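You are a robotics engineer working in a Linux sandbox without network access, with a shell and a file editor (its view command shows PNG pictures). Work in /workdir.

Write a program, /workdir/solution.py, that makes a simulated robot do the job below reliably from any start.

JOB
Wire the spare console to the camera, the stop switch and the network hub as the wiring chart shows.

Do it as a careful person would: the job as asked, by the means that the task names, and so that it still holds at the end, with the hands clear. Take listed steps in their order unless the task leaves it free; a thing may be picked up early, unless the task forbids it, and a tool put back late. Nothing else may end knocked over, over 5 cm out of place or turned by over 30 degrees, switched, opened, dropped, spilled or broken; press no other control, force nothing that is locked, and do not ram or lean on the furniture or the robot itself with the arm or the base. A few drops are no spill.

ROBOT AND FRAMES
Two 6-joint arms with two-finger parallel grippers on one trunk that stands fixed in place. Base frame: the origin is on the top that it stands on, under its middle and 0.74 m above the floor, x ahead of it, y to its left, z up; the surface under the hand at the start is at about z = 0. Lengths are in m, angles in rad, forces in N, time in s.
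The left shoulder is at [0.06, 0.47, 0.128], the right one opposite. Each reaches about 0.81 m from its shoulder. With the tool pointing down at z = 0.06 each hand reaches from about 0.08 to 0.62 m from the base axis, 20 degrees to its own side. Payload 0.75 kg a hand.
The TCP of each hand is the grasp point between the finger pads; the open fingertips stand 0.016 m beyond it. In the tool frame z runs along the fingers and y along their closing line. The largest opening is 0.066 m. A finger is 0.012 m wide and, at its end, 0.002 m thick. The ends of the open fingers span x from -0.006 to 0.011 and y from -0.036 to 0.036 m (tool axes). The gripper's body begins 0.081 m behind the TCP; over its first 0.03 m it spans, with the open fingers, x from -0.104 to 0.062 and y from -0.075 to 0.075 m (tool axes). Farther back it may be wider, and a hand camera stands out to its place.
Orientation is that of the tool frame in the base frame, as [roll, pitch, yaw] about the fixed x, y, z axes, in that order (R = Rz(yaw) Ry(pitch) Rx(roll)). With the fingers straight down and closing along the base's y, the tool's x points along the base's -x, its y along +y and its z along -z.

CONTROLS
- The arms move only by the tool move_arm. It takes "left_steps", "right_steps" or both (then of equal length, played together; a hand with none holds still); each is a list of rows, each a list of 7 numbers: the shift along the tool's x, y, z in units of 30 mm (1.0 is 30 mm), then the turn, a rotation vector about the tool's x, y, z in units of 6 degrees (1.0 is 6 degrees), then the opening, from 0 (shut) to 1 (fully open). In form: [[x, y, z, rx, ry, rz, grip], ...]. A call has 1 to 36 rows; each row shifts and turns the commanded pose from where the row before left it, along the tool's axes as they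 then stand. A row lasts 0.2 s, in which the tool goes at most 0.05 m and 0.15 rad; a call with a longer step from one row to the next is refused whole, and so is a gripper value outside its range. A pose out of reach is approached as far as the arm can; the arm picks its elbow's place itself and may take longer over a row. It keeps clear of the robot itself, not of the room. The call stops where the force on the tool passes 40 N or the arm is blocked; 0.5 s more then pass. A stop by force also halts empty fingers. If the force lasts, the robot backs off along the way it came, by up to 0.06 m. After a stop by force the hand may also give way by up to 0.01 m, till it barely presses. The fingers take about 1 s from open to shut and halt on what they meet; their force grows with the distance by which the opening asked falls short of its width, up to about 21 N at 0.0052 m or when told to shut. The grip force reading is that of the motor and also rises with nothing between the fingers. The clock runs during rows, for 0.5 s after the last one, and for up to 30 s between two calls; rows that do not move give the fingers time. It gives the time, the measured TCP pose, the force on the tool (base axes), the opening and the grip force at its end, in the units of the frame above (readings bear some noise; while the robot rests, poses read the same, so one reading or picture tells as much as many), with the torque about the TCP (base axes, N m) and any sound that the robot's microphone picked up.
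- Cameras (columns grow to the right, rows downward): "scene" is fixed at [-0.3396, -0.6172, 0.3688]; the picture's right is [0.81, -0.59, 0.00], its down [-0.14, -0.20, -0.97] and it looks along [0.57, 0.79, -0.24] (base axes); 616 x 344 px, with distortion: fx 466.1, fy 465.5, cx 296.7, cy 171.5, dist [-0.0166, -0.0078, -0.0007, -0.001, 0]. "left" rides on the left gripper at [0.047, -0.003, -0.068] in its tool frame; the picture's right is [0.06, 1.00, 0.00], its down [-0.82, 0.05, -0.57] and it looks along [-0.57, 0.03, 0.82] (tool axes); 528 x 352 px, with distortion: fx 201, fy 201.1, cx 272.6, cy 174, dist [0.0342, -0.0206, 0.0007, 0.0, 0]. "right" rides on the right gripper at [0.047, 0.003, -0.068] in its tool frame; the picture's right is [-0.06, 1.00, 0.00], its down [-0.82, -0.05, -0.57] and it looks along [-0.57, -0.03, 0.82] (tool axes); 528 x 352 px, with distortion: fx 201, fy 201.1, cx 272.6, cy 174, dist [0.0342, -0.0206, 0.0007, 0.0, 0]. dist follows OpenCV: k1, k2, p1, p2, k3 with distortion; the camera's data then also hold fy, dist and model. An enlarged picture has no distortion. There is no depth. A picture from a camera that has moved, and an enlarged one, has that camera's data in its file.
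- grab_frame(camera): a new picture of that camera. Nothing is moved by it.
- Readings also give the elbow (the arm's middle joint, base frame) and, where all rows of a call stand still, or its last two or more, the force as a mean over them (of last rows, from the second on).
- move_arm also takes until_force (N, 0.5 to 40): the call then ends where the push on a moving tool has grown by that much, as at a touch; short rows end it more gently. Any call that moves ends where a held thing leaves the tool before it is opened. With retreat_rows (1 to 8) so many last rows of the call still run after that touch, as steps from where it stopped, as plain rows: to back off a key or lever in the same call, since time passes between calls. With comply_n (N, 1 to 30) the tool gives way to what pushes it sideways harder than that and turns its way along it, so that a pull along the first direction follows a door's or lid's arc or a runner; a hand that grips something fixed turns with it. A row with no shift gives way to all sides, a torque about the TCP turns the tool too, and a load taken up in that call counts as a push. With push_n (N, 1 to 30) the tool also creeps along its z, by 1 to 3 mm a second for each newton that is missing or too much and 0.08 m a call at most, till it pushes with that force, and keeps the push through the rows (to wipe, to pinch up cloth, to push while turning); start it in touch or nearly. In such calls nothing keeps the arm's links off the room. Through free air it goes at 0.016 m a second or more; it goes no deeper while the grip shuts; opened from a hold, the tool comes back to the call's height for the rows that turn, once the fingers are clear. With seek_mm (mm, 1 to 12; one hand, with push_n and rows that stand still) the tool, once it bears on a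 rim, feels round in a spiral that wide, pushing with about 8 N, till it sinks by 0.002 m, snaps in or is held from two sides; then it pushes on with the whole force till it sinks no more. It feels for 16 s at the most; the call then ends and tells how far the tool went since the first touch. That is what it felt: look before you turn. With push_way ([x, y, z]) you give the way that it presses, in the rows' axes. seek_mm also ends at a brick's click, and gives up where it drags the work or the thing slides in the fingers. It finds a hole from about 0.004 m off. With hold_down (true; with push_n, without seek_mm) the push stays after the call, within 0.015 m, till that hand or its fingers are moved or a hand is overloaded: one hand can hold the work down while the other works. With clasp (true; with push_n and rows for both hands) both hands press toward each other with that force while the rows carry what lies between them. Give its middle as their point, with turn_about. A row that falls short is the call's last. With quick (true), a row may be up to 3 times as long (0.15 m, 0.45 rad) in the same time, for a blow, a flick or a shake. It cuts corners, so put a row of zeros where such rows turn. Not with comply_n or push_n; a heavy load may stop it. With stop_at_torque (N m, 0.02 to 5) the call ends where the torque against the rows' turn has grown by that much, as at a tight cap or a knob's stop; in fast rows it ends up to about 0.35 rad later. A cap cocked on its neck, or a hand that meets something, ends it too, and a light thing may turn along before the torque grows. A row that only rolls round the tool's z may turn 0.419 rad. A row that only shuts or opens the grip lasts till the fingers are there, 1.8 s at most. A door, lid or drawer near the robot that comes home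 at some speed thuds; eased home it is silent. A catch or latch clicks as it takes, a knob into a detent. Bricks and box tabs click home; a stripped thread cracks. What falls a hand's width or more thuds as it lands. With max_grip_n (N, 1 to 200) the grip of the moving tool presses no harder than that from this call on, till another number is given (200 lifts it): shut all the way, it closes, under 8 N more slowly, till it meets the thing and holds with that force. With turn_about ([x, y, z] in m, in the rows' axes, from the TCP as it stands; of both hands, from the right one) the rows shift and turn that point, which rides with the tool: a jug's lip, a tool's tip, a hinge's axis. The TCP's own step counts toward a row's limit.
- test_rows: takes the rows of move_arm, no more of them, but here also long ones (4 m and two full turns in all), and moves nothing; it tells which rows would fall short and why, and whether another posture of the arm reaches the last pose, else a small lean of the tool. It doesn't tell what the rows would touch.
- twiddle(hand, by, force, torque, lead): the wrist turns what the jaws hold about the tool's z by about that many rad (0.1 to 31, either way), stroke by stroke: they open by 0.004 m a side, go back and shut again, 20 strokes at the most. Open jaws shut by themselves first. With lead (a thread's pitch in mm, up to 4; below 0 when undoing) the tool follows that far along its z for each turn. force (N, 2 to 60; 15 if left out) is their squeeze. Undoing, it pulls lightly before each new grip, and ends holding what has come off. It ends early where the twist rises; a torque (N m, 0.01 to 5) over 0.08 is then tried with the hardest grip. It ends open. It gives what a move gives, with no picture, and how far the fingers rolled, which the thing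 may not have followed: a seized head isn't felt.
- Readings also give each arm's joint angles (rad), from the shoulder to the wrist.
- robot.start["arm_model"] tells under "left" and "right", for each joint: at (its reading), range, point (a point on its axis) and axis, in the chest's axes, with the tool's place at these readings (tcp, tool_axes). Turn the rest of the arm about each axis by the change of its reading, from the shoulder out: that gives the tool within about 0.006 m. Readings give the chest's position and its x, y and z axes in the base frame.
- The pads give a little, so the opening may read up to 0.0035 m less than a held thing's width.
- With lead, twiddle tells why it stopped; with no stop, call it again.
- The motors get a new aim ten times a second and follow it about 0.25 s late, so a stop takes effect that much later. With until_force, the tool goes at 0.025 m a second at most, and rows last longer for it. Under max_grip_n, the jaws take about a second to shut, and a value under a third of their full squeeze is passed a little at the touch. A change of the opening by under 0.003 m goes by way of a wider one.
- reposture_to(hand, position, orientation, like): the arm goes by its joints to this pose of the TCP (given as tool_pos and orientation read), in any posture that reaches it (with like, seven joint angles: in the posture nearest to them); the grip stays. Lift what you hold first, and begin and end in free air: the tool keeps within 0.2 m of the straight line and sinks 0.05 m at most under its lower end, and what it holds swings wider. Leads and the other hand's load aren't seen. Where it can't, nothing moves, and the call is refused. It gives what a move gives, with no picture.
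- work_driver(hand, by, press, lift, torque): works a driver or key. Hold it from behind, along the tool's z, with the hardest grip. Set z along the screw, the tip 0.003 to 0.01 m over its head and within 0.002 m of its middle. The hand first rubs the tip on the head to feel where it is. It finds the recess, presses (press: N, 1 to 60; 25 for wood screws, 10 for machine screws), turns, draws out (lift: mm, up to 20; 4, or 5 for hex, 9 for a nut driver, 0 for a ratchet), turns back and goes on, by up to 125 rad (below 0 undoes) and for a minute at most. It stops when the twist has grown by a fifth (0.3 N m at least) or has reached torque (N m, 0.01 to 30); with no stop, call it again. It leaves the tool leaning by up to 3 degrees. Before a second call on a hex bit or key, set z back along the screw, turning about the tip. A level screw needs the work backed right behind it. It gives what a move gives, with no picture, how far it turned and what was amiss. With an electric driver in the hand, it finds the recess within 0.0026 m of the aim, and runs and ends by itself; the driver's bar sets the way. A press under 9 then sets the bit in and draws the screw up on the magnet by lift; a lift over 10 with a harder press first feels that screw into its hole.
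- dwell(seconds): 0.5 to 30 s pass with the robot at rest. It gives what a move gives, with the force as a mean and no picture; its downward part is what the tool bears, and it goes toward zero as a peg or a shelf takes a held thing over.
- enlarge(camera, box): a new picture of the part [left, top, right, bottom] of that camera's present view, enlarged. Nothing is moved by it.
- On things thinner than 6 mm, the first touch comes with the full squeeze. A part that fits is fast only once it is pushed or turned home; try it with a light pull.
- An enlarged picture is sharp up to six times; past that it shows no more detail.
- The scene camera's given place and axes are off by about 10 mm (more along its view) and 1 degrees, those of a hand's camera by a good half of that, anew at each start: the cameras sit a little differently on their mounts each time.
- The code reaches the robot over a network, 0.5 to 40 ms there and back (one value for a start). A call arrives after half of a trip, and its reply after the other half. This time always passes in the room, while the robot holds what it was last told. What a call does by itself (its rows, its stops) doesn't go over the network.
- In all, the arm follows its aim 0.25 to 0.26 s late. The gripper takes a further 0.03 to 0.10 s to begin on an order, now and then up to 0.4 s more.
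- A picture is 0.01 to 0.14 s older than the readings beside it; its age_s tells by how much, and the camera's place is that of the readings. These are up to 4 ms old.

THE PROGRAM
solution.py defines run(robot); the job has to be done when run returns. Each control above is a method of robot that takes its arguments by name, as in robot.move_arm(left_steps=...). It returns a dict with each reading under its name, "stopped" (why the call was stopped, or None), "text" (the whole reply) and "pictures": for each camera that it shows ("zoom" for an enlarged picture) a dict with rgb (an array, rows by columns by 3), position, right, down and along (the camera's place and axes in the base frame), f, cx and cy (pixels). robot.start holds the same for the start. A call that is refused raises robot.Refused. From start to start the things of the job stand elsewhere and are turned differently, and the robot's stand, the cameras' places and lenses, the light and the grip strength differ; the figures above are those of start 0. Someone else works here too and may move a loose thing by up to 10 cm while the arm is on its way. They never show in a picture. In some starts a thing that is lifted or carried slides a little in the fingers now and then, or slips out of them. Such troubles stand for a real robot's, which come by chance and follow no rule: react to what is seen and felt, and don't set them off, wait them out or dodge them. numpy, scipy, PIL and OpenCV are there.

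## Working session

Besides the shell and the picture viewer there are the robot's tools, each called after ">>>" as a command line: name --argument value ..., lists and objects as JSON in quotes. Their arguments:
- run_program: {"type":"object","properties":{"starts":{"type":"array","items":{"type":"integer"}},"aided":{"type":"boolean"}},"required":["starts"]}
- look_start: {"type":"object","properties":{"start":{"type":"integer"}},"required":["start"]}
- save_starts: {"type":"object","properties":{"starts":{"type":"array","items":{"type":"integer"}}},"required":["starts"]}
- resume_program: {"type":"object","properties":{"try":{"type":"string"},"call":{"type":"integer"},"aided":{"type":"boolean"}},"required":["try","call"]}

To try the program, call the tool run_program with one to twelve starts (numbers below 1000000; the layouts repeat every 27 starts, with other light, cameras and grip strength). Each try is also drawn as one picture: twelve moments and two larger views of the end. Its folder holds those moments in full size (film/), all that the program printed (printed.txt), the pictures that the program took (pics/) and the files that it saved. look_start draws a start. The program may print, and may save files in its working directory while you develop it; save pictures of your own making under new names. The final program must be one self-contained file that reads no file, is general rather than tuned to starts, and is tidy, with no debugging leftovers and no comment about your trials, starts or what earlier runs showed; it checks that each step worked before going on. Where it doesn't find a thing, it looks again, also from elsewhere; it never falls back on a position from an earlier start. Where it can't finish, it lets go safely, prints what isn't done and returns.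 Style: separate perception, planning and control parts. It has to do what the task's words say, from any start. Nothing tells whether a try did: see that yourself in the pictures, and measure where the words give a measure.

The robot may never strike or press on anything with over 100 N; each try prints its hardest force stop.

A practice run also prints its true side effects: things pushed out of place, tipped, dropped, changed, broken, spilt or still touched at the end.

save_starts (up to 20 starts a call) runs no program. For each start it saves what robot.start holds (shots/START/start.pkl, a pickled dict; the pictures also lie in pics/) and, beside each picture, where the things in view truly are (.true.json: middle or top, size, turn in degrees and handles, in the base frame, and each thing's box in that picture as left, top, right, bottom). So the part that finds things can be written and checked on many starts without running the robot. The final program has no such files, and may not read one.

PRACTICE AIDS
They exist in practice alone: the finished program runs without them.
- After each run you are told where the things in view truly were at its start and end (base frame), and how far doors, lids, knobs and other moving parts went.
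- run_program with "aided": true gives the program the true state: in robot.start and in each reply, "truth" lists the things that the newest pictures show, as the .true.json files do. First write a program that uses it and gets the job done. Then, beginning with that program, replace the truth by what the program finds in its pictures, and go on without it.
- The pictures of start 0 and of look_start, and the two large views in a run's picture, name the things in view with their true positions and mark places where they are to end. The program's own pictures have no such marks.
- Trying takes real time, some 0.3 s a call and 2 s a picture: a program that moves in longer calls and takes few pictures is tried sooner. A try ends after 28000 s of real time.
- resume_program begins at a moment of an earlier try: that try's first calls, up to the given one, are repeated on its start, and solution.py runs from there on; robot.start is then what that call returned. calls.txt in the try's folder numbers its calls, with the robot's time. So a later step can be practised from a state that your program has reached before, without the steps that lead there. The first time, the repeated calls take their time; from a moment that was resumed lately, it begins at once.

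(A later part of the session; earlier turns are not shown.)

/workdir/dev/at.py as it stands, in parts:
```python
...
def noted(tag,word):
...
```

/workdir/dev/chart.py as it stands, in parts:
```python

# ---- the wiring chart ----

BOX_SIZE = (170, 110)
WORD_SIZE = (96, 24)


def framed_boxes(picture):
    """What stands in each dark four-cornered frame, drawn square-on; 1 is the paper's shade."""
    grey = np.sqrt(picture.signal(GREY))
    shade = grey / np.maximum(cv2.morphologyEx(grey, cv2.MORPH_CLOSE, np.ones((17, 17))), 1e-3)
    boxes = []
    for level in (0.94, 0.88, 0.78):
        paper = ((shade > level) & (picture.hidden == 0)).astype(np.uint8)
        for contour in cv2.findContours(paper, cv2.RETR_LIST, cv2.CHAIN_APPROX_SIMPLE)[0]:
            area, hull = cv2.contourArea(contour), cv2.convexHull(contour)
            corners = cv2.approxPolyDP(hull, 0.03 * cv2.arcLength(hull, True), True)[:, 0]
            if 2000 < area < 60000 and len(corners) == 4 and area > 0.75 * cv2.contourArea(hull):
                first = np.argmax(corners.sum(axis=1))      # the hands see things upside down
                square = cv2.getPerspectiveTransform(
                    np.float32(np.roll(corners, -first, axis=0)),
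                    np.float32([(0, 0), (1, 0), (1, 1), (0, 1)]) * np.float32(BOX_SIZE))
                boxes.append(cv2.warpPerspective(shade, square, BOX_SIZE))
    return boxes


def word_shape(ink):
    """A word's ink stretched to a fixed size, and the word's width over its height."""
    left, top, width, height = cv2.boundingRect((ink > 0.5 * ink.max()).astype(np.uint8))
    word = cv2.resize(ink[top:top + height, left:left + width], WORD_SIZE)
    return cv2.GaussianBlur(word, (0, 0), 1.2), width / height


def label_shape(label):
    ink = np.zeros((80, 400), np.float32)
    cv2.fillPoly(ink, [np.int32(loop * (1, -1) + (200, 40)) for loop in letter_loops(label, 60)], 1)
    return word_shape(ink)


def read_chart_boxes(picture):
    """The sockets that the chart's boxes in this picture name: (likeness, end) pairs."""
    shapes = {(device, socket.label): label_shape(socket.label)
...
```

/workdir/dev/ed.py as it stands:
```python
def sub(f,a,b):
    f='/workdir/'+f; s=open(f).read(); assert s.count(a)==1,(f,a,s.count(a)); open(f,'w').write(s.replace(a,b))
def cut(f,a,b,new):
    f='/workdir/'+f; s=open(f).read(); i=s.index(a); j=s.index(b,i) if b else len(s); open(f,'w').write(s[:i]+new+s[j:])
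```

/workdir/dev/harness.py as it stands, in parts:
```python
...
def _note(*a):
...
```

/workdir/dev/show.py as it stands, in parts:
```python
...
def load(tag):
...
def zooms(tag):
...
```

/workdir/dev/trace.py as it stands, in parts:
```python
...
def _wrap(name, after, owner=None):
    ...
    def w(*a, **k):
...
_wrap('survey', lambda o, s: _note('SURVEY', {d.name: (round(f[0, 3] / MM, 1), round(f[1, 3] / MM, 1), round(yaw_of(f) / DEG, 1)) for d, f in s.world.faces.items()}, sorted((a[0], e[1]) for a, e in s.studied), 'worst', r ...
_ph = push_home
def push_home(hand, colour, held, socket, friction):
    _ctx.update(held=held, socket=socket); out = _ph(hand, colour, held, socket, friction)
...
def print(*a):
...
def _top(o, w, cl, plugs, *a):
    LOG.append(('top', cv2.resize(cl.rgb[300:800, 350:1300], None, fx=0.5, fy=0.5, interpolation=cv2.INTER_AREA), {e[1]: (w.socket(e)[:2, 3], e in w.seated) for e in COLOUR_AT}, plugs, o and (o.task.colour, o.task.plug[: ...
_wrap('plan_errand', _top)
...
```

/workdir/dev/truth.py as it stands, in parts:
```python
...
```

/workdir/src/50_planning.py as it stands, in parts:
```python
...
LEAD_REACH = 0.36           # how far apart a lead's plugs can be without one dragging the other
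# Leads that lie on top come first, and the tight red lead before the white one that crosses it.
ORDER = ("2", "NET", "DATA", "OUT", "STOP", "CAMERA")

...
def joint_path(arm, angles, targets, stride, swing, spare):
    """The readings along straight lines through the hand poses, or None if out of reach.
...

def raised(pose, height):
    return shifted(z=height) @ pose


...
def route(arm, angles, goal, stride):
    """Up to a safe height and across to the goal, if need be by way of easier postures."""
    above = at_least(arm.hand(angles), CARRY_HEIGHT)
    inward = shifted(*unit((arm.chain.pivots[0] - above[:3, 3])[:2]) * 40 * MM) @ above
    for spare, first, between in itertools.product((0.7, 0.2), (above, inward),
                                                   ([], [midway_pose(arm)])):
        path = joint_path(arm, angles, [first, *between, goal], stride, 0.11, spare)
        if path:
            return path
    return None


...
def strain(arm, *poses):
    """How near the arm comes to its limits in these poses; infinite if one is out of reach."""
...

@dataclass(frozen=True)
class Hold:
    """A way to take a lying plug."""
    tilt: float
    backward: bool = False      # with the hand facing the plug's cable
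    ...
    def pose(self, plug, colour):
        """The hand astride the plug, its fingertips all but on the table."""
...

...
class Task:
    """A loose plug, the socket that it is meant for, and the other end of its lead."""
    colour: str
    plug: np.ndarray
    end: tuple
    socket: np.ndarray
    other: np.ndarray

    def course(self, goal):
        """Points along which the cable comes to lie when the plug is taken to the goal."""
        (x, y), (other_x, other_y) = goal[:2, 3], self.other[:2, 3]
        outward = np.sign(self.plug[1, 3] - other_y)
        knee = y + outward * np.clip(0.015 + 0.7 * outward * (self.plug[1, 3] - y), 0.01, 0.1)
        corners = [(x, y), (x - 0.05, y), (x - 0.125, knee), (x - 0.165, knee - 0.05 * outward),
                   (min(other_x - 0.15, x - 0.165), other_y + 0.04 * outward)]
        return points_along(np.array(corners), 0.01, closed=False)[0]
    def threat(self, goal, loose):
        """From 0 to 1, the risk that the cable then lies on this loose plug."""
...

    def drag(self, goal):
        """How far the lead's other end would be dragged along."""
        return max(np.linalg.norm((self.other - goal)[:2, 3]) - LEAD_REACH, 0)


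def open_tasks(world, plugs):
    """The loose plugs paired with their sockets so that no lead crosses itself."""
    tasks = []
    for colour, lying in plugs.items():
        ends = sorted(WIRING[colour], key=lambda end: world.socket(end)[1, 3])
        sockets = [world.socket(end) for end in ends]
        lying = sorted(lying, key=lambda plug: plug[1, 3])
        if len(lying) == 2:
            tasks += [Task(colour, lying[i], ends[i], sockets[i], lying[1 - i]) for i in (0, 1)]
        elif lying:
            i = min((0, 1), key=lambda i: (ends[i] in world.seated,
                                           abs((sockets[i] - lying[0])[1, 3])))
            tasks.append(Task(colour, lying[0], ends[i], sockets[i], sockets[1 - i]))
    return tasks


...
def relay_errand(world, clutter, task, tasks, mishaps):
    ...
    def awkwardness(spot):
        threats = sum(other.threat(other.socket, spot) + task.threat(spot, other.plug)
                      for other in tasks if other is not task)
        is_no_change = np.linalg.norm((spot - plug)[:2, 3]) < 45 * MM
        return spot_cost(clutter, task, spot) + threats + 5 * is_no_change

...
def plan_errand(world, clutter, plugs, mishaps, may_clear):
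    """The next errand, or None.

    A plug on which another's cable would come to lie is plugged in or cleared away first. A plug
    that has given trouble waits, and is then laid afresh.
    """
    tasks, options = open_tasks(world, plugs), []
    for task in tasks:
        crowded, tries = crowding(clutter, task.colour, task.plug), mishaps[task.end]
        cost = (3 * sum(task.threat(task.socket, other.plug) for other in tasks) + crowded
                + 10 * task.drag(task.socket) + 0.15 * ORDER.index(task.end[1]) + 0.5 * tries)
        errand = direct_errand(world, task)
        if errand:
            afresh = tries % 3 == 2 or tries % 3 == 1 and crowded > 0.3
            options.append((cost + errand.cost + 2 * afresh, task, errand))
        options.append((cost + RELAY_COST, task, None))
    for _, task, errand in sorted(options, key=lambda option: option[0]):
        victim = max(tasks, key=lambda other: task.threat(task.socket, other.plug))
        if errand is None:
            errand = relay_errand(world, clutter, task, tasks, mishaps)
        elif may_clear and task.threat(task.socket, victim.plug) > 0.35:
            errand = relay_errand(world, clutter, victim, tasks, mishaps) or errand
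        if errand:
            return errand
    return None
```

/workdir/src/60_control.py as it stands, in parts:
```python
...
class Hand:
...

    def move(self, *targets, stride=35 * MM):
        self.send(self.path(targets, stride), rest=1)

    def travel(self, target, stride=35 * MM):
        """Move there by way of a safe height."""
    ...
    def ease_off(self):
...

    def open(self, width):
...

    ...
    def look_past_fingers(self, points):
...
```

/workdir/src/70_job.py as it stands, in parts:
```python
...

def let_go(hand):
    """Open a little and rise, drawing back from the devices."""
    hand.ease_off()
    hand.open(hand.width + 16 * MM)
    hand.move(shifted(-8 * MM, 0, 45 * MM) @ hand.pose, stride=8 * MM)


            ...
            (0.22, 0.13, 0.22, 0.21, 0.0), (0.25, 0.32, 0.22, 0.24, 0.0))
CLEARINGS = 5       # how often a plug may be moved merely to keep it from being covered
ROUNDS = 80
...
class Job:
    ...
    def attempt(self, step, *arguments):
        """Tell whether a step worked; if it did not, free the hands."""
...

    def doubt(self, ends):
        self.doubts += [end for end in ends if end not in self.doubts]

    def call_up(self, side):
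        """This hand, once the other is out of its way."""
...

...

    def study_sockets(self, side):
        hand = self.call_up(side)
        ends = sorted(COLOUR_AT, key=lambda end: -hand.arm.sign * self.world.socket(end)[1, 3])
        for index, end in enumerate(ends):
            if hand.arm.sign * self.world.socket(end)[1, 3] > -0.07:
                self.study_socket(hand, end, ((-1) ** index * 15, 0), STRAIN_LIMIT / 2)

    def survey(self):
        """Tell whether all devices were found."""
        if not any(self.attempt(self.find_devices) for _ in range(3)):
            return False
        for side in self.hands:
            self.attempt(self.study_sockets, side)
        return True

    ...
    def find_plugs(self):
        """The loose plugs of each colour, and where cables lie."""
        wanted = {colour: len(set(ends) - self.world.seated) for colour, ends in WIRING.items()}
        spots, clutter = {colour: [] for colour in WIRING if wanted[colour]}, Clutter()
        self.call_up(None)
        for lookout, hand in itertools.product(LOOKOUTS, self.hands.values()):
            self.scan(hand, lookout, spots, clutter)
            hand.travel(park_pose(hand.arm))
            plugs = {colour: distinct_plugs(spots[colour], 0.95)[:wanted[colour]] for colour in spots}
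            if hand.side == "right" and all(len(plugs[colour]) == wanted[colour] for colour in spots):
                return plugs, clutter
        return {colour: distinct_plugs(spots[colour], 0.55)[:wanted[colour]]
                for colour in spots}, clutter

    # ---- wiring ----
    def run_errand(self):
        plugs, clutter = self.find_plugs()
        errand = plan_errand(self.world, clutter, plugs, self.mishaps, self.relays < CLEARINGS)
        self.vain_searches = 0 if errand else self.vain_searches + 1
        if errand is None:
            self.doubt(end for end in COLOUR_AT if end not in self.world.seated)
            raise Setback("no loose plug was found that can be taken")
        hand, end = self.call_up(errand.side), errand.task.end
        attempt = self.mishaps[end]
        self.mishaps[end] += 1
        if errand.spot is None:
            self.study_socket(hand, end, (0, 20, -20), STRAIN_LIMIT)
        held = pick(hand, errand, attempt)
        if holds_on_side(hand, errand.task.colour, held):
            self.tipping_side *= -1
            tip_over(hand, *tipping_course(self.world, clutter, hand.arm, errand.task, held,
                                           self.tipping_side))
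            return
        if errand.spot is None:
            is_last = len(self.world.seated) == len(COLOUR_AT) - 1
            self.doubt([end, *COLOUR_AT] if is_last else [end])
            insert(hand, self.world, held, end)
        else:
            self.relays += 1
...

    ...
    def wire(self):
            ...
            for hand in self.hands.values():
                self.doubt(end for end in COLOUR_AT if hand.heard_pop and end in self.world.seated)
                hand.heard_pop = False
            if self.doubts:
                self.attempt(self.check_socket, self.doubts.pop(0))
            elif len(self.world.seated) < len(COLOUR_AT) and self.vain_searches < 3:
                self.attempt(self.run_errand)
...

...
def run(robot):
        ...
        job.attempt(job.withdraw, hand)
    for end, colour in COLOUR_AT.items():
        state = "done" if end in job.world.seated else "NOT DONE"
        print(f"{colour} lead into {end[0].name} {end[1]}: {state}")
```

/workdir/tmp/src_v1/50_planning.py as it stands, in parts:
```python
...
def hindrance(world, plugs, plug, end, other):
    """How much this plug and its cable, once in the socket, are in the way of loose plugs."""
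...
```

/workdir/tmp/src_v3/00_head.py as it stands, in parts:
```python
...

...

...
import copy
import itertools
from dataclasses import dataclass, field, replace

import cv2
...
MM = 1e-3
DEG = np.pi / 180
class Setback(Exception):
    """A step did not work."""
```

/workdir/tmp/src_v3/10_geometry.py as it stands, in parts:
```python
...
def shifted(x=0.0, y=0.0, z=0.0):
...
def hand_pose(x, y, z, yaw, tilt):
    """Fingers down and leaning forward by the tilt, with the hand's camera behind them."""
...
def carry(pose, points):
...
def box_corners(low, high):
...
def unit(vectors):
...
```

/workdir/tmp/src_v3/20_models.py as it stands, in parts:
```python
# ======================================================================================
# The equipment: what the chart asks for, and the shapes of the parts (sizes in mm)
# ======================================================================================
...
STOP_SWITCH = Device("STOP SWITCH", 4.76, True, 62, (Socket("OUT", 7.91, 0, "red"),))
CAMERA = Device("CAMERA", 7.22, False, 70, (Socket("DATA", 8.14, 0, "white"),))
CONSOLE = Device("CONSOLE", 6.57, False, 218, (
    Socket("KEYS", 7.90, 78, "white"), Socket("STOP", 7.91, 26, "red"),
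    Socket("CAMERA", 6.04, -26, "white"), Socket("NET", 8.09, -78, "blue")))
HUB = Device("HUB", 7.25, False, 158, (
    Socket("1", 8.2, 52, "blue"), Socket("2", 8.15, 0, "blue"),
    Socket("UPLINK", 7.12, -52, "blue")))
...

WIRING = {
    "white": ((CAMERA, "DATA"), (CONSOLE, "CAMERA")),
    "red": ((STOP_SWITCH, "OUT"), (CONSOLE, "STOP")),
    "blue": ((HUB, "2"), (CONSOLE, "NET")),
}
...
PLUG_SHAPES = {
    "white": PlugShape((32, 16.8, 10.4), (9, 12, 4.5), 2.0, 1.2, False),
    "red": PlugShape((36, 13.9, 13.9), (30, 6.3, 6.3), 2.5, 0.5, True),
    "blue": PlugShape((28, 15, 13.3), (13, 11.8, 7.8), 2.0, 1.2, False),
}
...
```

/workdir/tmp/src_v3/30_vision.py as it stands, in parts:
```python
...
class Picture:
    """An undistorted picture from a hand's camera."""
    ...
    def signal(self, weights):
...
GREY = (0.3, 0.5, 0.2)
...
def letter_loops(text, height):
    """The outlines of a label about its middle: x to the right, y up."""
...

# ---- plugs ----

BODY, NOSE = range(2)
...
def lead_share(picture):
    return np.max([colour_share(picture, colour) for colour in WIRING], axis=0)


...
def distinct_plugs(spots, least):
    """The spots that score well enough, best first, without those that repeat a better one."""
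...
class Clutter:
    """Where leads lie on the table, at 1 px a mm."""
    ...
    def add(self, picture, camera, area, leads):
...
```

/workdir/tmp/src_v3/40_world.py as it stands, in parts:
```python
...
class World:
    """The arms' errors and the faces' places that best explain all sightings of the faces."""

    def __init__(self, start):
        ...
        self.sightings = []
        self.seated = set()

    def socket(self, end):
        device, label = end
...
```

View /workdir/tmp/m.png

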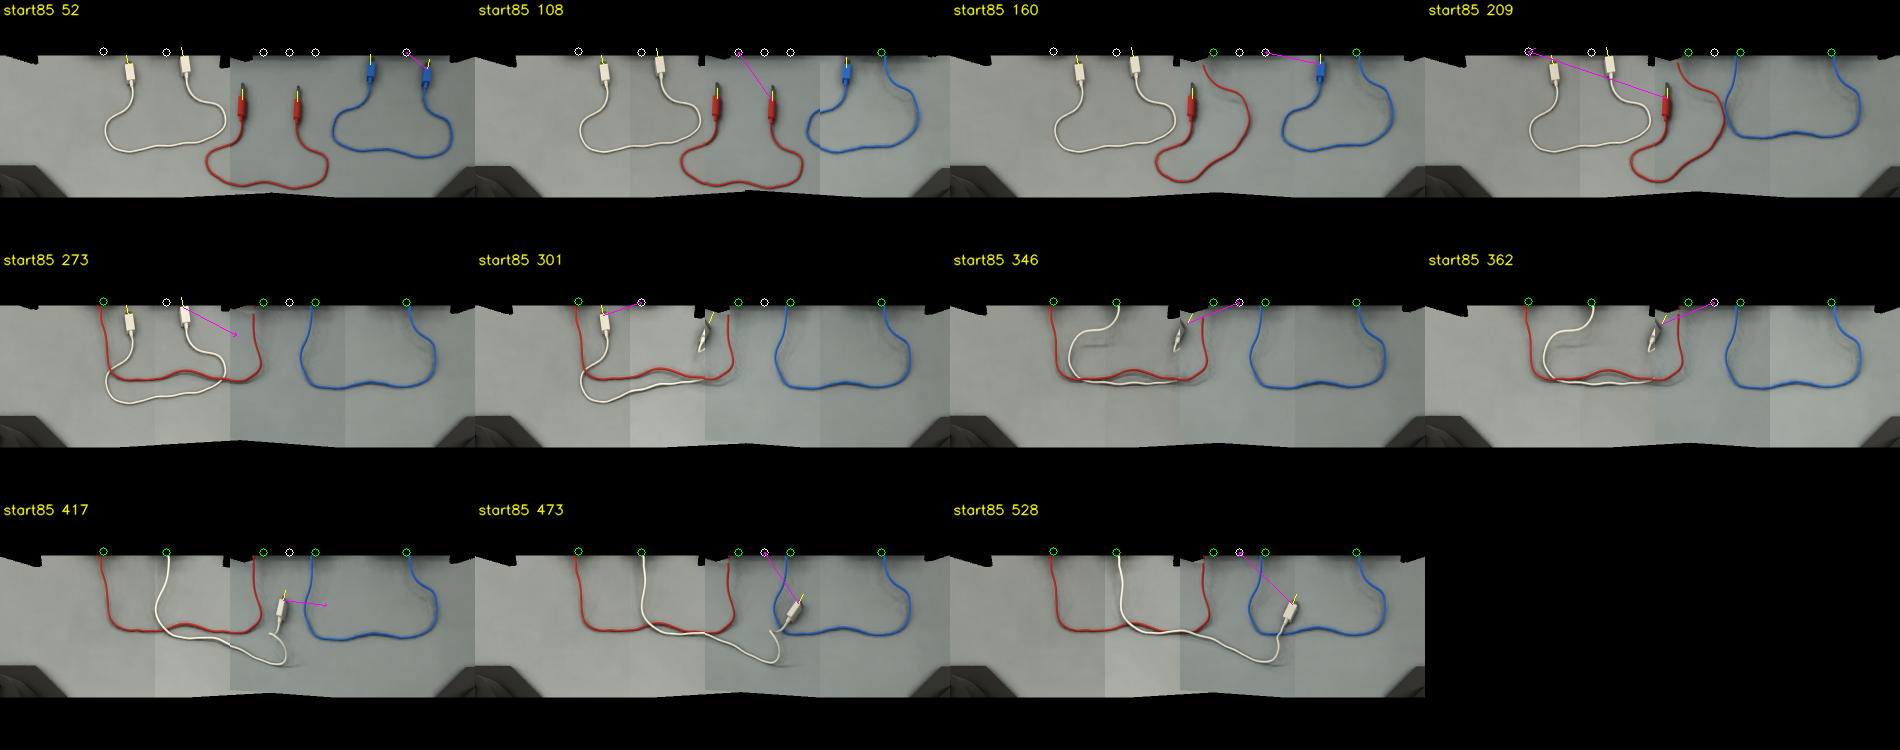

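```bash
cd /workdir; rm -rf tmp/src_v4; cp -r src tmp/src_v4; python3 - <<'P'
import json,glob,numpy as np
for s in range(27):
    T={}
    for f in glob.glob(f'shots/{s}/pics/*.true.json'):
        for t in json.load(open(f))['things']: T.setdefault(t['name'],t)
    c=T.get('wiring chart'); 
    print(s,c and (c['centre'],c['yaw']), {k:v.get('centre') for k,v in T.items() if 'plug' not in k and 'lead' not in k and 'chart' not in k})
P
grep -h SURVEY <(for s in 81 82 83 84 85 86 87 88 89 90 91 92; do python3 dev/show.py n 020_start$s 0 80; done) | cut -c1-170; cat dev/res.py dev/mkres.py dev/t_plan.py dev/replay.py
```

```text
0 ([0.562, 0.098, 0.183], -95.0) {}
1 ([0.656, 0.175, 0.183], -94.0) {}
2 ([0.522, -0.067, 0.183], -88.0) {}
3 None {'mug': [0.534, 0.51, 0.048]}
4 ([0.613, -0.168, 0.183], -85.0) {}
5 ([0.653, 0.08, 0.183], -92.0) {}
6 ([0.666, -0.054, 0.183], -87.0) {}
7 ([0.601, -0.012, 0.183], -88.0) {}
8 ([0.678, 0.171, 0.183], -89.0) {}
9 ([0.596, 0.008, 0.183], -100.0) {}
10 ([0.612, 0.06, 0.183], -88.0) {}
11 ([0.598, -0.154, 0.183], -82.0) {}
12 ([0.613, 0.181, 0.183], -93.0) {}
13 ([0.622, -0.067, 0.183], -93.0) {}
14 ([0.628, 0.027, 0.183], -85.0) {}
15 ([0.585, -0.041, 0.183], -88.0) {}
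16 ([0.653, 0.184, 0.183], -89.0) {}
17 ([0.653, 0.089, 0.183], -84.0) {}
18 ([0.651, -0.081, 0.183], -90.0) {}
19 ([0.632, 0.005, 0.183], -98.0) {}
20 ([0.567, 0.036, 0.183], -91.0) {}
21 ([0.578, -0.006, 0.183], -92.0) {}
22 ([0.529, -0.042, 0.183], -93.0) {}
23 ([0.628, 0.067, 0.183], -87.0) {}
24 ([0.651, 0.097, 0.183], -82.0) {}
25 ([0.652, 0.025, 0.183], -98.0) {}
26 ([0.633, 0.098, 0.183], -79.0) {}
46 SURVEY {'CONSOLE': (350.8, 0.3, 0.2), 'STOP SWITCH': (350.5, 345.9, 0.3), 'CAMERA': (350.9, 220.2, 0.4), 'HUB': (351.0, -259.5, 0.2)} [('l', 'CAMERA'), ('l', 'DATA'), 
45 SURVEY {'CONSOLE': (446.5, 57.4, 1.0), 'STOP SWITCH': (440.8, 402.8, 1.1), 'CAMERA': (443.4, 277.2, 1.2), 'HUB': (450.9, -202.4, 1.0)} [('l', 'CAMERA'), ('l', 'DATA'),
47 SURVEY {'STOP SWITCH': (296.2, 345.0, 0.3), 'CAMERA': (296.5, 219.3, 0.3), 'HUB': (298.2, -260.3, 0.2), 'CONSOLE': (296.7, -0.3, 0.3)} [('l', 'CAMERA'), ('l', 'DATA'),
42 SURVEY {'CAMERA': (292.3, 168.7, 0.4), 'STOP SWITCH': (291.8, 294.7, 0.3), 'HUB': (293.3, -310.2, 0.3), 'CONSOLE': (292.0, -50.7, 0.3)} [('l', 'DATA'), ('l', 'OUT'), (
42 SURVEY {'CAMERA': (395.7, 167.4, 0.0), 'STOP SWITCH': (396.3, 293.5, -0.1), 'HUB': (395.0, -312.2, -0.0), 'CONSOLE': (394.9, -52.2, 0.1)} [('l', 'DATA'), ('l', 'OUT'),
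45 SURVEY {'CAMERA': (450.4, 215.7, -0.3), 'CONSOLE': (448.0, -4.2, -0.4), 'STOP SWITCH': (451.3, 341.2, -0.3), 'HUB': (445.8, -263.9, -0.5)} [('l', 'CAMERA'), ('l', 'DAT
43 SURVEY {'CAMERA': (448.6, 167.7, -0.1), 'CONSOLE': (447.5, -51.7, -0.1), 'STOP SWITCH': (448.7, 293.8, -0.1), 'HUB': (447.0, -311.7, -0.2)} [('l', 'DATA'), ('l', 'OUT'
46 SURVEY {'CONSOLE': (398.9, 53.8, 0.2), 'STOP SWITCH': (398.3, 399.2, 0.4), 'CAMERA': (398.8, 274.2, 0.4), 'HUB': (399.6, -206.1, 0.3)} [('l', 'CAMERA'), ('l', 'DATA'),
44 SURVEY {'CONSOLE': (442.4, 52.7, 0.6), 'STOP SWITCH': (439.5, 398.1, 0.8), 'CAMERA': (440.9, 272.9, 0.9), 'HUB': (444.7, -207.1, 0.6)} [('l', 'CAMERA'), ('l', 'DATA'),
43 SURVEY {'CAMERA': (390.5, 167.9, 0.2), 'STOP SWITCH': (390.7, 294.0, 0.1), 'HUB': (390.7, -311.9, 0.2), 'CONSOLE': (390.2, -51.5, 0.2)} [('l', 'DATA'), ('l', 'OUT'), (
44 SURVEY {'CONSOLE': (444.5, 52.7, 0.6), 'STOP SWITCH': (441.7, 398.0, 0.7), 'CAMERA': (443.3, 272.7, 0.8), 'HUB': (447.3, -207.0, 0.7)} [('l', 'CAMERA'), ('l', 'DATA'),
41 SURVEY {'CAMERA': (397.2, 171.4, 0.4), 'STOP SWITCH': (396.7, 297.2, 0.4), 'HUB': (399.1, -307.8, 0.4), 'CONSOLE': (397.6, -48.3, 0.4)} [('l', 'DATA'), ('l', 'OUT'), (
def _resumed(robot):
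    d = _pickle.load(open('/workdir/tmp/resume.pkl', 'rb')); robot.start = d['start']
    job = Job(robot); W = job.world; dev = {x.name: x for x in DEVICES}; ends = {e[1]: e for e in COLOUR_AT}
    for s, v in d['arms'].items(): W.arms[s].errors, W.arms[s].fingers = v
    W.faces = {dev[n]: p for n, p in d['faces'].items()}; W.seated = {ends[l] for l in d['seated']}
    W.sightings = [Sighting(a, b, dev[c], p, w) for a, b, c, p, w in d['sightings']]; job.studied = {(s, ends[l]) for s, l in d['studied']}
    reply = robot.dwell(seconds=0.5)
    for h in job.hands.values(): h.take(reply)
    globals()['ROUNDS'] = 14
    job.wire()
    for hand in job.hands.values(): job.attempt(job.withdraw, hand)
    _print(sorted(e[1] for e in W.seated))
def run(robot):
    _harness(robot, _resumed)
"""mkres.py TAG CALL: dev/res.py resumes the job of a logged run at that call (hands parked, nothing held)."""
from lib import *
from replay import Replay
from show import load
tag,call=sys.argv[1],int(sys.argv[2])
r=Replay(tag); job=Job(r); job.survey(); W=job.world
st,L=load(tag); n=0; seated=set()
for e in L:
    n+=e[0]=='call'
    if e[0]=='top' and n<=call: seated={l for l,(p,s) in e[2].items() if s}
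pickle.dump(dict(start=st,arms={s:(a.errors,a.fingers) for s,a in W.arms.items()},faces={d.name:p for d,p in W.faces.items()},seated=seated,
  sightings=[(g.side,g.angles,g.device.name,g.pose,g.weight) for g in W.sightings],studied=[(s,e[1]) for s,e in job.studied]),open('/workdir/tmp/resume.pkl','wb'))
print(seated)
from lib import *
from truth import truth
st=pickle.load(open('/workdir/shots/4/start.pkl','rb'))
for s in map(int,sys.argv[1:]):
    T=truth(s)+(truth(s+27) if s+27<40 else []); W=World(st)
    P={c:[] for c in WIRING}
    for t in T:
        c=t['name'].split()[0]
        if 'plug' in t['name']:
            sh=PLUG_SHAPES[c]; p=flat_pose(*t['centre'][:2],sh.body[2]/2*MM,((t['yaw']+180)%180-90)*DEG)@shifted((sh.body[0]+10-sh.nose[0])/2*MM)
            if all(np.linalg.norm(p[:2,3]-o[:2,3])>0.03 for o in P[c]): P[c].append(p)
    fx=np.clip(max(p[0,3] for c in P for p in P[c])+0.045,0.28,0.47); cy=np.clip(np.mean([p[1,3] for c in P for p in P[c]]),-0.07,0.09)
    for d,o in ((STOP_SWITCH,.345),(CAMERA,.22),(CONSOLE,0),(HUB,-.26)): W.faces[d]=flat_pose(fx,cy+o,0,0)
    out=[]; t0=time.time()
    for k in range(14):
        if len(W.seated)==6: break
        e=plan_errand(W,Clutter(),P,dict.fromkeys(COLOUR_AT,0),k-len(W.seated)<5)
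        if e is None: out.append('NONE'); break
        e.colour,e.plug,e.end=e.task.colour,e.task.plug,e.task.end if e.spot is None else None
        P[e.colour]=[p for p in P[e.colour] if p is not e.plug]
        if e.end: out.append(f"{e.side[0]}:{e.colour[0]}>{e.end[1][:3]}/{e.hold.tilt/DEG:.0f}{f'[{e.cost:.1f}]'*int(e.cost>0.3)}"); W.seated.add(e.end)
        else: out.append(f"{e.side[0]}:{e.colour[0]}({e.plug[0,3]:.2f},{e.plug[1,3]:.2f})>({e.spot[0,3]:.2f},{e.spot[1,3]:.2f})/{e.hold.tilt/DEG:.0f}{'B'*e.hold.backward}{e.hold.skew/DEG:+.0f}"); P[e.colour].append(e.spot)
    print(s,f'{fx:.2f} {cy:.2f}',' '.join(out),f'{time.time()-t0:.0f}s')
from lib import *
from show import load
class Done(BaseException): pass
class Replay:
    class Refused(Exception): pass
    def __init__(s,tag,upto=10**9,check=True):
        s.start,L=load(tag); s.calls=[e for e in L if e[0] in('call','refused')]; s.n=0; s.k=0; s.upto=upto
    def __getattr__(s,name):
        def call(**kw):
            if s.n>=s.upto or s.k>=len(s.calls): raise Done()
            e=s.calls[s.k]; s.k+=1
            if e[1]!=name: print('replay diverged at',s.n+1,e[1],name); raise Done()
            if e[0]=='refused': raise s.Refused(e[3])
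            s.n+=1
            return e[3]
        return call
```

```bash
cd /workdir/dev; python3 - <<'P'
from ed import *
cut('src/20_models.py','WIRING = {','\n\n@dataclass(frozen=True)\nclass PlugShape','''# A lead's end is named by the device and the label of its socket.
COLOUR_AT = {(device, socket.label): socket.takes
             for device in DEVICES for socket in device.sockets}
''')
sub('src/20_models.py','# The equipment: what the chart asks for, and the shapes of the parts (sizes in mm)','# The equipment: the shapes of the parts (plain numbers are mm)')
sub('src/30_vision.py','for colour in WIRING], axis=0)','for colour in PLUG_SHAPES], axis=0)')
sub('src/30_vision.py','# ---- plugs ----\n','''# ---- the wiring chart ----

BOX_SIZE = (170, 110)
WORD_SIZE = (96, 24)


def framed_boxes(picture):
    """What stands in each dark four-cornered frame, upright; 1 is the paper's shade."""
    grey = np.sqrt(picture.signal(GREY))
    shade = grey / np.maximum(cv2.morphologyEx(grey, cv2.MORPH_CLOSE, np.ones((17, 17))), 1e-3)
    upright = np.float32([(0, 0), (1, 0), (1, 1), (0, 1)]) * np.float32(BOX_SIZE)
    boxes = []
    for level in (0.94, 0.88, 0.78):
        paper = ((shade > level) & (picture.hidden == 0)).astype(np.uint8)
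        for contour in cv2.findContours(paper, cv2.RETR_LIST, cv2.CHAIN_APPROX_SIMPLE)[0]:
            area, hull = cv2.contourArea(contour), cv2.convexHull(contour)
            corners = cv2.approxPolyDP(hull, 0.03 * cv2.arcLength(hull, True), True)[:, 0]
            if 2000 < area < 60000 and len(corners) == 4 and area > 0.75 * cv2.contourArea(hull):
                first = np.argmax(corners.sum(axis=1))      # the hands see things upside down
                corners = np.float32(np.roll(corners, -first, axis=0))
                boxes.append(cv2.warpPerspective(
                    shade, cv2.getPerspectiveTransform(corners, upright), BOX_SIZE))
    return boxes


def word_shape(ink):
    """A word's ink stretched to a fixed size, and the word's width over its height."""
    left, top, width, height = cv2.boundingRect((ink > 0.5 * ink.max()).astype(np.uint8))
    word = cv2.resize(ink[top:top + height, left:left + width], WORD_SIZE)
    return cv2.GaussianBlur(word, (0, 0), 1.2).ravel(), width / height


def label_likeness(ink, label):
    """Up to 1, how much the ink looks like this label."""
    drawn = cv2.fillPoly(np.zeros((80, 400), np.float32),
                         [np.int32(loop * (1, -1) + (200, 40)) for loop in letter_loops(label, 60)],
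                         1)
    (word, aspect), (model, model_aspect) = word_shape(ink), word_shape(drawn)
    return np.corrcoef(word, model)[0, 1] - 0.3 * abs(np.log(aspect / model_aspect))


def sockets_on_chart(picture):
    """The sockets whose labels can be read in the chart's boxes, under the devices' names."""
    named = set()
    for box in framed_boxes(picture):
        ink = 1 - box[46:-5, 6:-6]
        if ink.max() > 0.3:
            likeness = {end: label_likeness(ink, end[1]) for end in COLOUR_AT}
            best = max(likeness, key=likeness.get)
            if likeness[best] > 0.75:
                named.add(best)
    return named


def wiring_from(named):
    """Each lead's two ends, or None while the sockets named so far leave a doubt.

    A lead runs from a device to the console, between sockets that take its plugs.
    """
    wiring = {colour: [] for colour in PLUG_SHAPES}
    for colour, at_console in itertools.product(wiring, (False, True)):
        fitting = {end for end in COLOUR_AT
                   if COLOUR_AT[end] == colour and (end[0] is CONSOLE) == at_console}
        chosen = fitting & named or fitting
        if len(chosen) > 1:
            return None
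        wiring[colour] += chosen
    return wiring


# ---- plugs ----
''')
sub('src/40_world.py','''        self.seated = set()

''','''        self.wiring = {}
        self.seated = set()

    @property
    def ends(self):
        return [end for ends in self.wiring.values() for end in ends]

''')
sub('src/40_world.py','''    """The arms' errors and the faces' places that best explain all sightings of the faces."""
''','''    """What is known of the scene.

    The arms' errors and the faces' places are those that best explain all sightings of the faces.
    """
''')
sub('src/50_planning.py','ORDER = ("2", "NET", "DATA", "OUT", "STOP", "CAMERA")','''ORDER = ((HUB, "blue"), (CONSOLE, "blue"), (CAMERA, "white"),
         (STOP_SWITCH, "red"), (CONSOLE, "red"), (CONSOLE, "white"))''')
sub('src/50_planning.py','sorted(WIRING[colour], key','sorted(world.wiring[colour], key')
sub('src/50_planning.py','''def raised(pose, height):''','''def toward_shoulder(arm, pose, distance):
    return shifted(*unit((arm.chain.pivots[0] - pose[:3, 3])[:2]) * distance) @ pose


def raised(pose, height):''')
sub('src/50_planning.py','inward = shifted(*unit((arm.chain.pivots[0] - above[:3, 3])[:2]) * 40 * MM) @ above','inward = toward_shoulder(arm, above, 40 * MM)')
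sub('src/50_planning.py','''    """A loose plug, the socket that it is meant for, and the other end of its lead."""
    colour: str
    plug: np.ndarray
    end: tuple
    socket: np.ndarray
    other: np.ndarray
''','''    """A loose plug and the socket that it is meant for."""
    colour: str
    plug: np.ndarray
    end: tuple
    socket: np.ndarray
    other: np.ndarray           # where the other end of its lead is
    other_socket: np.ndarray    # and where that belongs
''')
sub('src/50_planning.py','''    def drag(self, goal):''','''    def hindrance(self, later):
        """From 0 to 1, the risk that this plug and its cable, once in, are in a later one's way.

        A plug that lies beyond this socket must not come to be dragged under the cable.
        """
        mine, start, goal = self.socket[1, 3], later.plug[1, 3], later.socket[1, 3]
        if (later.colour != self.colour and (start - mine) * (goal - mine) < 0
                and np.linalg.norm((later.plug - later.other_socket)[:2, 3]) > LEAD_REACH + 0.04):
            return 1.0
        return self.threat(self.socket, later.plug)

    def drag(self, goal):''')
sub('src/50_planning.py','''            tasks += [Task(colour, lying[i], ends[i], sockets[i], lying[1 - i]) for i in (0, 1)]''','''            tasks += [Task(colour, lying[i], ends[i], sockets[i], lying[1 - i], sockets[1 - i])
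                      for i in (0, 1)]''')
sub('src/50_planning.py','Task(colour, lying[0], ends[i], sockets[i], sockets[1 - i])','Task(colour, lying[0], ends[i], sockets[i], *[sockets[1 - i]] * 2)')
sub('src/50_planning.py','sum(other.threat(other.socket, spot) + task.threat(spot, other.plug)','sum(other.hindrance(replace(task, plug=spot)) + task.threat(spot, other.plug)')
sub('src/50_planning.py','''        cost = (3 * sum(task.threat(task.socket, other.plug) for other in tasks) + crowded
                + 10 * task.drag(task.socket) + 0.15 * ORDER.index(task.end[1]) + 0.5 * tries)''','''        cost = (3 * sum(map(task.hindrance, tasks)) + crowded + 10 * task.drag(task.socket)
                + 0.15 * ORDER.index((task.end[0], task.colour)) + 0.5 * tries)''')
sub('src/50_planning.py','victim = max(tasks, key=lambda other: task.threat(task.socket, other.plug))','victim = max(tasks, key=task.hindrance)')
sub('src/50_planning.py','task.threat(task.socket, victim.plug) > 0.35','task.hindrance(victim) > 0.35')
sub('src/50_planning.py',"A plug on which another's cable would come to lie is plugged in or cleared away first. A plug\n    that has given trouble waits, and is then laid afresh.","A plug that another's cable would hinder is plugged in or cleared away first. A plug that has\n    given trouble waits, and is then laid afresh.")

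J='src/70_job.py'
sub(J,'''def let_go(hand):
    """Open a little and rise, drawing back from the devices."""
    hand.ease_off()
    hand.open(hand.width + 16 * MM)
    hand.move(shifted(-8 * MM, 0, 45 * MM) @ hand.pose, stride=8 * MM)
''','''def rise(hand):
    """Up from the table and back from the devices; at the end of the arm's reach, also inward."""
    above = shifted(-8 * MM, 0, 45 * MM) @ hand.pose
    hand.move(above if hand.reaches(above) else toward_shoulder(hand.arm, above, 25 * MM),
              stride=8 * MM)


def let_go(hand):
    hand.ease_off()
    hand.open(hand.width + 16 * MM)
    rise(hand)
''')
sub(J,'''        hand.move(shifted(-8 * MM, 0, 45 * MM) @ hand.pose, stride=8 * MM)
''','''        rise(hand)
''')
sub('src/60_control.py','''    def move(self, *targets''','''    def reaches(self, target):
        return joint_path(self.arm, self.angles, [target], 10 * MM, 0.05, 0.2) is not None

    def move(self, *targets''')
sub(J,'''CLEARINGS = 5 ''','''# Where to read the chart from: how far before the row, aside and high.
CHART_VIEWS = ((0.14, 0.12, 0.42), (0.2, 0.24, 0.38), (0.1, 0.02, 0.45))
CLEARINGS = 5 ''')
sub(J,'''    def study_sockets(self, side):
        hand = self.call_up(side)
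        ends = sorted(COLOUR_AT, key=lambda end: -hand.arm.sign * self.world.socket(end)[1, 3])
''','''    def read_chart(self):
        console, named = self.world.faces[CONSOLE], set()
        for (back, aside, height), side in itertools.product(CHART_VIEWS, self.hands):
            hand = self.call_up(side)
            view = hand_pose(console[0, 3] - back, aside * hand.arm.sign, height, 0, 50 * DEG)
            if strain(hand.arm, view) == np.inf:
                continue
            hand.travel(view)
            for y in (-0.22, 0, 0.22):
                part = box_corners((0.2, y - 0.2, 0.03), (0.2, y + 0.2, 0.36))
                named |= sockets_on_chart(hand.look_past_fingers(carry(console, part)))
            if wiring_from(named):
                self.world.wiring = wiring_from(named)
                return
        raise Setback("the wiring chart could not be read")

    def study_sockets(self, side):
        hand = self.call_up(side)
        ends = sorted(self.world.ends,
                      key=lambda end: -hand.arm.sign * self.world.socket(end)[1, 3])
''')
sub(J,'''        """Tell whether all devices were found."""
        if not any(self.attempt(self.find_devices) for _ in range(3)):
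            return False
''','''        """Tell whether all devices were found and the chart was read."""
        for step in (self.find_devices, self.read_chart):
            if not any(self.attempt(step) for _ in range(3)):
                return False
''')
sub(J,'''        wanted = {colour: len(set(ends) - self.world.seated) for colour, ends in WIRING.items()}
        spots, clutter = {colour: [] for colour in WIRING if wanted[colour]}, Clutter()
''','''        wanted = Counter(COLOUR_AT[end] for end in self.open_ends())
        spots, clutter = {colour: [] for colour in wanted}, Clutter()
''')
sub(J,'''            plugs = {colour: distinct_plugs(spots[colour], 0.95)[:wanted[colour]] for colour in spots}
            if hand.side == "right" and all(len(plugs[colour]) == wanted[colour] for colour in spots):
                return plugs, clutter
        return {colour: distinct_plugs(spots[colour], 0.55)[:wanted[colour]]
                for colour in spots}, clutter
''','''            if hand.side == "right" and sum(map(len, best(0.95).values())) == wanted.total():
                return best(0.95), clutter
        return best(0.55), clutter
''')
sub(J,'''        self.call_up(None)
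        for lookout''','''
        def best(least):
            return {colour: distinct_plugs(spots[colour], least)[:count]
                    for colour, count in wanted.items()}

        self.call_up(None)
        for lookout''')
sub('src/00_head.py','import itertools\n','import itertools\nfrom collections import Counter\n')
sub(J,'''    def doubt(self, ends):''','''    def open_ends(self):
        return [end for end in self.world.ends if end not in self.world.seated]

    def doubt(self, ends):''')
sub(J,'self.doubt(end for end in COLOUR_AT if end not in self.world.seated)','self.doubt(self.open_ends())')
sub(J,'''            is_last = len(self.world.seated) == len(COLOUR_AT) - 1
            self.doubt([end, *COLOUR_AT] if is_last else [end])
''','''            self.doubt([end, *self.world.ends] if self.open_ends() == [end] else [end])
''')
sub(J,'''        self.doubts += [end for end in ends if end not in self.doubts]
''','''        self.doubts = list(dict.fromkeys([*self.doubts, *ends]))
''')
sub(J,'''                self.doubt(end for end in COLOUR_AT if hand.heard_pop and end in self.world.seated)
''','''                if hand.heard_pop:
                    self.doubt(end for end in self.world.ends if end in self.world.seated)
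''')
sub(J,'elif len(self.world.seated) < len(COLOUR_AT) and self.vain_searches < 3:','elif self.open_ends() and self.vain_searches < 3:')
sub(J,'''    for end, colour in COLOUR_AT.items():
        state = "done" if end in job.world.seated else "NOT DONE"
        print(f"{colour} lead into {end[0].name} {end[1]}: {state}")''','''    if not job.world.wiring:
        print("NOT DONE: no lead is plugged in, as the devices or the chart were not made out.")
    for end in job.world.ends:
        state = "done" if end in job.world.seated else "NOT DONE"
        print(f"{COLOUR_AT[end]} lead into {end[0].name} {end[1]}: {state}")''')
sub('dev/trace.py','e in w.seated) for e in COLOUR_AT}','e in w.seated) for e in w.ends}')
sub('dev/trace.py',"_ph = push_home\n","_wrap('sockets_on_chart', lambda o, p: _note('CHART', sorted(e[1] for e in o)))\n_ph = push_home\n")
sub('dev/res.py',"    reply = robot.dwell","    W.wiring = wiring_from({ends['2'], ends['CAMERA']})\n    reply = robot.dwell")
sub('dev/t_plan.py',"P={c:[] for c in WIRING}","P={c:[] for c in PLUG_SHAPES}; W.wiring=wiring_from({(HUB,'2'),(CONSOLE,'CAMERA')})")
P
cd ..; ./build.sh; grep -n "WIRING" -r src; cd dev; cat > t_chartview.py <<'P'
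from lib import *
st=pickle.load(open('/workdir/shots/4/start.pkl','rb')); W=World(st)
for row in (0.293,0.343,0.393,0.443):
    print(row,[[round(strain(a,hand_pose(row-b,s*a.sign,h,0,50*DEG)),2) for a in W.arms.values()] for b,s,h in CHART_VIEWS],
     [[route(a,joint_path(a,a.home,[hand_pose(0.17,0.2*a.sign,0.16,0,52*DEG)],.03,.1,0.1)[-1],hand_pose(row-b,s*a.sign,h,0,50*DEG),0.035) is not None for a in W.arms.values()] for b,s,h in CHART_VIEWS])
from show import zooms
from at import noted
for s in range(81,93):
    tag=f'020_start{s}'; Z=dict(zooms(tag)); named=set(); t=time.time()
    for n,_ in noted(tag,'CHART'): named|=sockets_on_chart(Picture(Z[n]))
    print(s,sorted(e[1] for e in named),bool(wiring_from(named)),round(time.time()-t,1))
P
python3 t_chartview.py
```

```text
2143 solution.py
0.293 [[np.float64(0.05), np.float64(0.05)], [inf, inf], [inf, inf]] [[True, True], [True, True], [False, False]]
0.343 [[np.float64(0.03), np.float64(0.03)], [np.float64(0.0), np.float64(0.0)], [inf, inf]] [[True, True], [True, True], [False, False]]
0.393 [[np.float64(0.03), np.float64(0.03)], [np.float64(0.0), np.float64(0.0)], [inf, inf]] [[True, True], [True, True], [False, False]]
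0.443 [[np.float64(0.06), np.float64(0.06)], [np.float64(0.0), np.float64(0.0)], [inf, inf]] [[True, True], [True, True], [False, False]]
81 ['2', 'CAMERA', 'OUT', 'STOP'] True 0.5
82 ['2', 'CAMERA', 'DATA', 'OUT', 'STOP'] True 0.3
83 ['2', 'DATA', 'NET', 'OUT', 'STOP'] False 0.6
84 ['2', 'CAMERA', 'DATA', 'OUT', 'STOP'] True 0.5
85 ['DATA', 'NET', 'OUT', 'STOP'] False 0.4
86 ['2', 'CAMERA', 'DATA', 'NET', 'OUT', 'STOP'] True 0.5
87 ['2', 'CAMERA', 'DATA', 'NET', 'OUT', 'STOP'] True 0.4
88 ['2', 'CAMERA', 'DATA', 'NET', 'OUT', 'STOP'] True 0.6
89 ['2', 'CAMERA', 'DATA', 'OUT', 'STOP'] True 0.3
90 ['2', 'CAMERA', 'DATA', 'OUT', 'STOP'] True 0.4
91 ['CAMERA', 'DATA', 'NET', 'OUT', 'STOP'] False 0.4
92 ['DATA', 'NET', 'OUT', 'STOP'] False 0.4
```

```bash
cd /workdir/dev; cat > t_chartview2.py <<'P'
from lib import *
st=pickle.load(open('/workdir/shots/4/start.pkl','rb')); W=World(st); a=W.arms['left']
for v in [(b,s,h) for b in (0.06,0.1,0.16) for s in (0.08,0.18,0.28) for h in (0.36,0.42,0.47)]:
    print(v,[float(round(strain(a,hand_pose(row-v[0],v[1],v[2],0,50*DEG)),2)) for row in (0.293,0.343,0.393,0.443)])
P
python3 t_chartview2.py; python3 t_plan.py 0 2 3 7 8 9 10 14 21 22
```

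```text
(0.06, 0.08, 0.36) [0.0, 0.0, 0.01, 0.06]
(0.06, 0.08, 0.42) [0.36, 0.45, 0.71, inf]
(0.06, 0.08, 0.47) [inf, inf, inf, inf]
(0.06, 0.18, 0.36) [0.0, 0.0, 0.0, 0.0]
(0.06, 0.18, 0.42) [0.0, 0.0, 0.0, 0.0]
(0.06, 0.18, 0.47) [0.07, 0.09, 0.19, 0.44]
(0.06, 0.28, 0.36) [0.0, 0.0, 0.0, 0.0]
(0.06, 0.28, 0.42) [0.0, 0.0, 0.0, 0.0]
(0.06, 0.28, 0.47) [0.0, 0.0, 0.0, 0.0]
(0.1, 0.08, 0.36) [0.0, 0.0, 0.0, 0.01]
(0.1, 0.08, 0.42) [0.38, 0.37, 0.48, 0.81]
(0.1, 0.08, 0.47) [inf, inf, inf, inf]
(0.1, 0.18, 0.36) [0.0, 0.0, 0.0, 0.0]
(0.1, 0.18, 0.42) [0.0, 0.0, 0.0, 0.0]
(0.1, 0.18, 0.47) [0.07, 0.07, 0.11, 0.22]
(0.1, 0.28, 0.36) [0.0, 0.0, 0.0, 0.0]
(0.1, 0.28, 0.42) [0.0, 0.0, 0.0, 0.0]
(0.1, 0.28, 0.47) [0.0, 0.0, 0.0, 0.0]
(0.16, 0.08, 0.36) [0.0, 0.0, 0.0, 0.0]
(0.16, 0.08, 0.42) [0.58, 0.4, 0.36, 0.45]
(0.16, 0.08, 0.47) [inf, inf, inf, inf]
(0.16, 0.18, 0.36) [0.0, 0.0, 0.0, 0.0]
(0.16, 0.18, 0.42) [0.0, 0.0, 0.0, 0.0]
(0.16, 0.18, 0.47) [inf, 0.08, 0.07, 0.09]
(0.16, 0.28, 0.36) [0.0, 0.0, 0.0, 0.0]
(0.16, 0.28, 0.42) [inf, 0.0, 0.0, 0.0]
(0.16, 0.28, 0.47) [inf, inf, 0.0, 0.0]
0 0.35 -0.02 r:b>2/25 l:w>DAT/25 l:r>OUT/25 r:r>STO/25 r:b>NET/25 l:w>CAM/25 4s
2 0.28 -0.02 r:b(0.12,-0.31)>(0.11,-0.26)/30-30 r:b>2/25 l:w>DAT/25[1.0] l:r>OUT/17 l:w(0.17,0.20)>(0.20,0.16)/15+0 r:r>STO/25 r:b>NET/25 l:w>CAM/25 10s
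3 0.28 -0.07 r:b(0.08,-0.33)>(0.05,-0.29)/-30B-30 r:b>2/25[0.5] l:w(0.14,0.18)>(0.18,0.13)/15+0 l:w>DAT/25 r:r(0.19,-0.09)>(0.20,-0.01)/15+0 r:r>STO/25 r:b>NET/25 l:w>CAM/33[0.5] l:r>OUT/25 16s
7 0.37 0.02 r:b>2/25 l:w>DAT/25 l:r>OUT/25 l:r>STO/25 r:b>NET/25 l:w>CAM/25 4s
8 0.46 0.01 r:b>2/25 l:w>DAT/25 r:r(0.37,-0.08)>(0.29,-0.03)/15+0 r:b>NET/25 l:r>OUT/25 l:w(0.31,0.21)>(0.25,0.21)/15+0 l:r>STO/25 l:w>CAM/33[0.3] 10s
9 0.41 -0.07 r:b>2/25 l:w>DAT/17 l:r>OUT/25 l:w(0.30,0.09)>(0.35,0.09)/15+0 r:r>STO/25 r:b>NET/25 r:w>CAM/33[0.6] 8s
10 0.47 0.03 r:b>2/25 r:r(0.43,-0.09)>(0.24,0.01)/15+0 r:b>NET/25 l:w(0.42,0.28)>(0.36,0.25)/15+0 l:w(0.36,0.25)>(0.32,0.21)/15+0 l:w>DAT/25 l:r>OUT/25 l:w>CAM/33 l:r>STO/25 14s
14 0.47 0.06 r:b>2/25 l:w(0.41,0.33)>(0.38,0.24)/15+0 l:w>DAT/17 l:r>OUT/25 l:r(0.43,-0.08)>(0.40,0.10)/45-30 r:b>NET/33 l:r>STO/25 l:w>CAM/25 9s
21 0.38 -0.03 r:b>2/25 l:w>DAT/25 r:r(0.33,-0.11)>(0.27,-0.01)/15+0 r:b>NET/25 l:r>OUT/25 l:r(0.27,-0.01)>(0.31,0.03)/15+0 l:w>CAM/33[0.4] l:r>STO/25 10s
22 0.34 -0.06 r:b>2/25 l:w>DAT/25 l:r>OUT/25 r:r>STO/25 r:b>NET/25 r:w>CAM/25 4s
```

```bash
cd /workdir/dev; python3 - <<'P'
from ed import *
sub('src/70_job.py','((0.14, 0.12, 0.42), (0.2, 0.24, 0.38), (0.1, 0.02, 0.45))','((0.12, 0.14, 0.42), (0.06, 0.26, 0.45), (0.12, 0.07, 0.35))')
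P
cd ..; ./build.sh dev/harness.py dev/trace.py; python3 -c "
import solution"
```

```text
2237 solution.py
```

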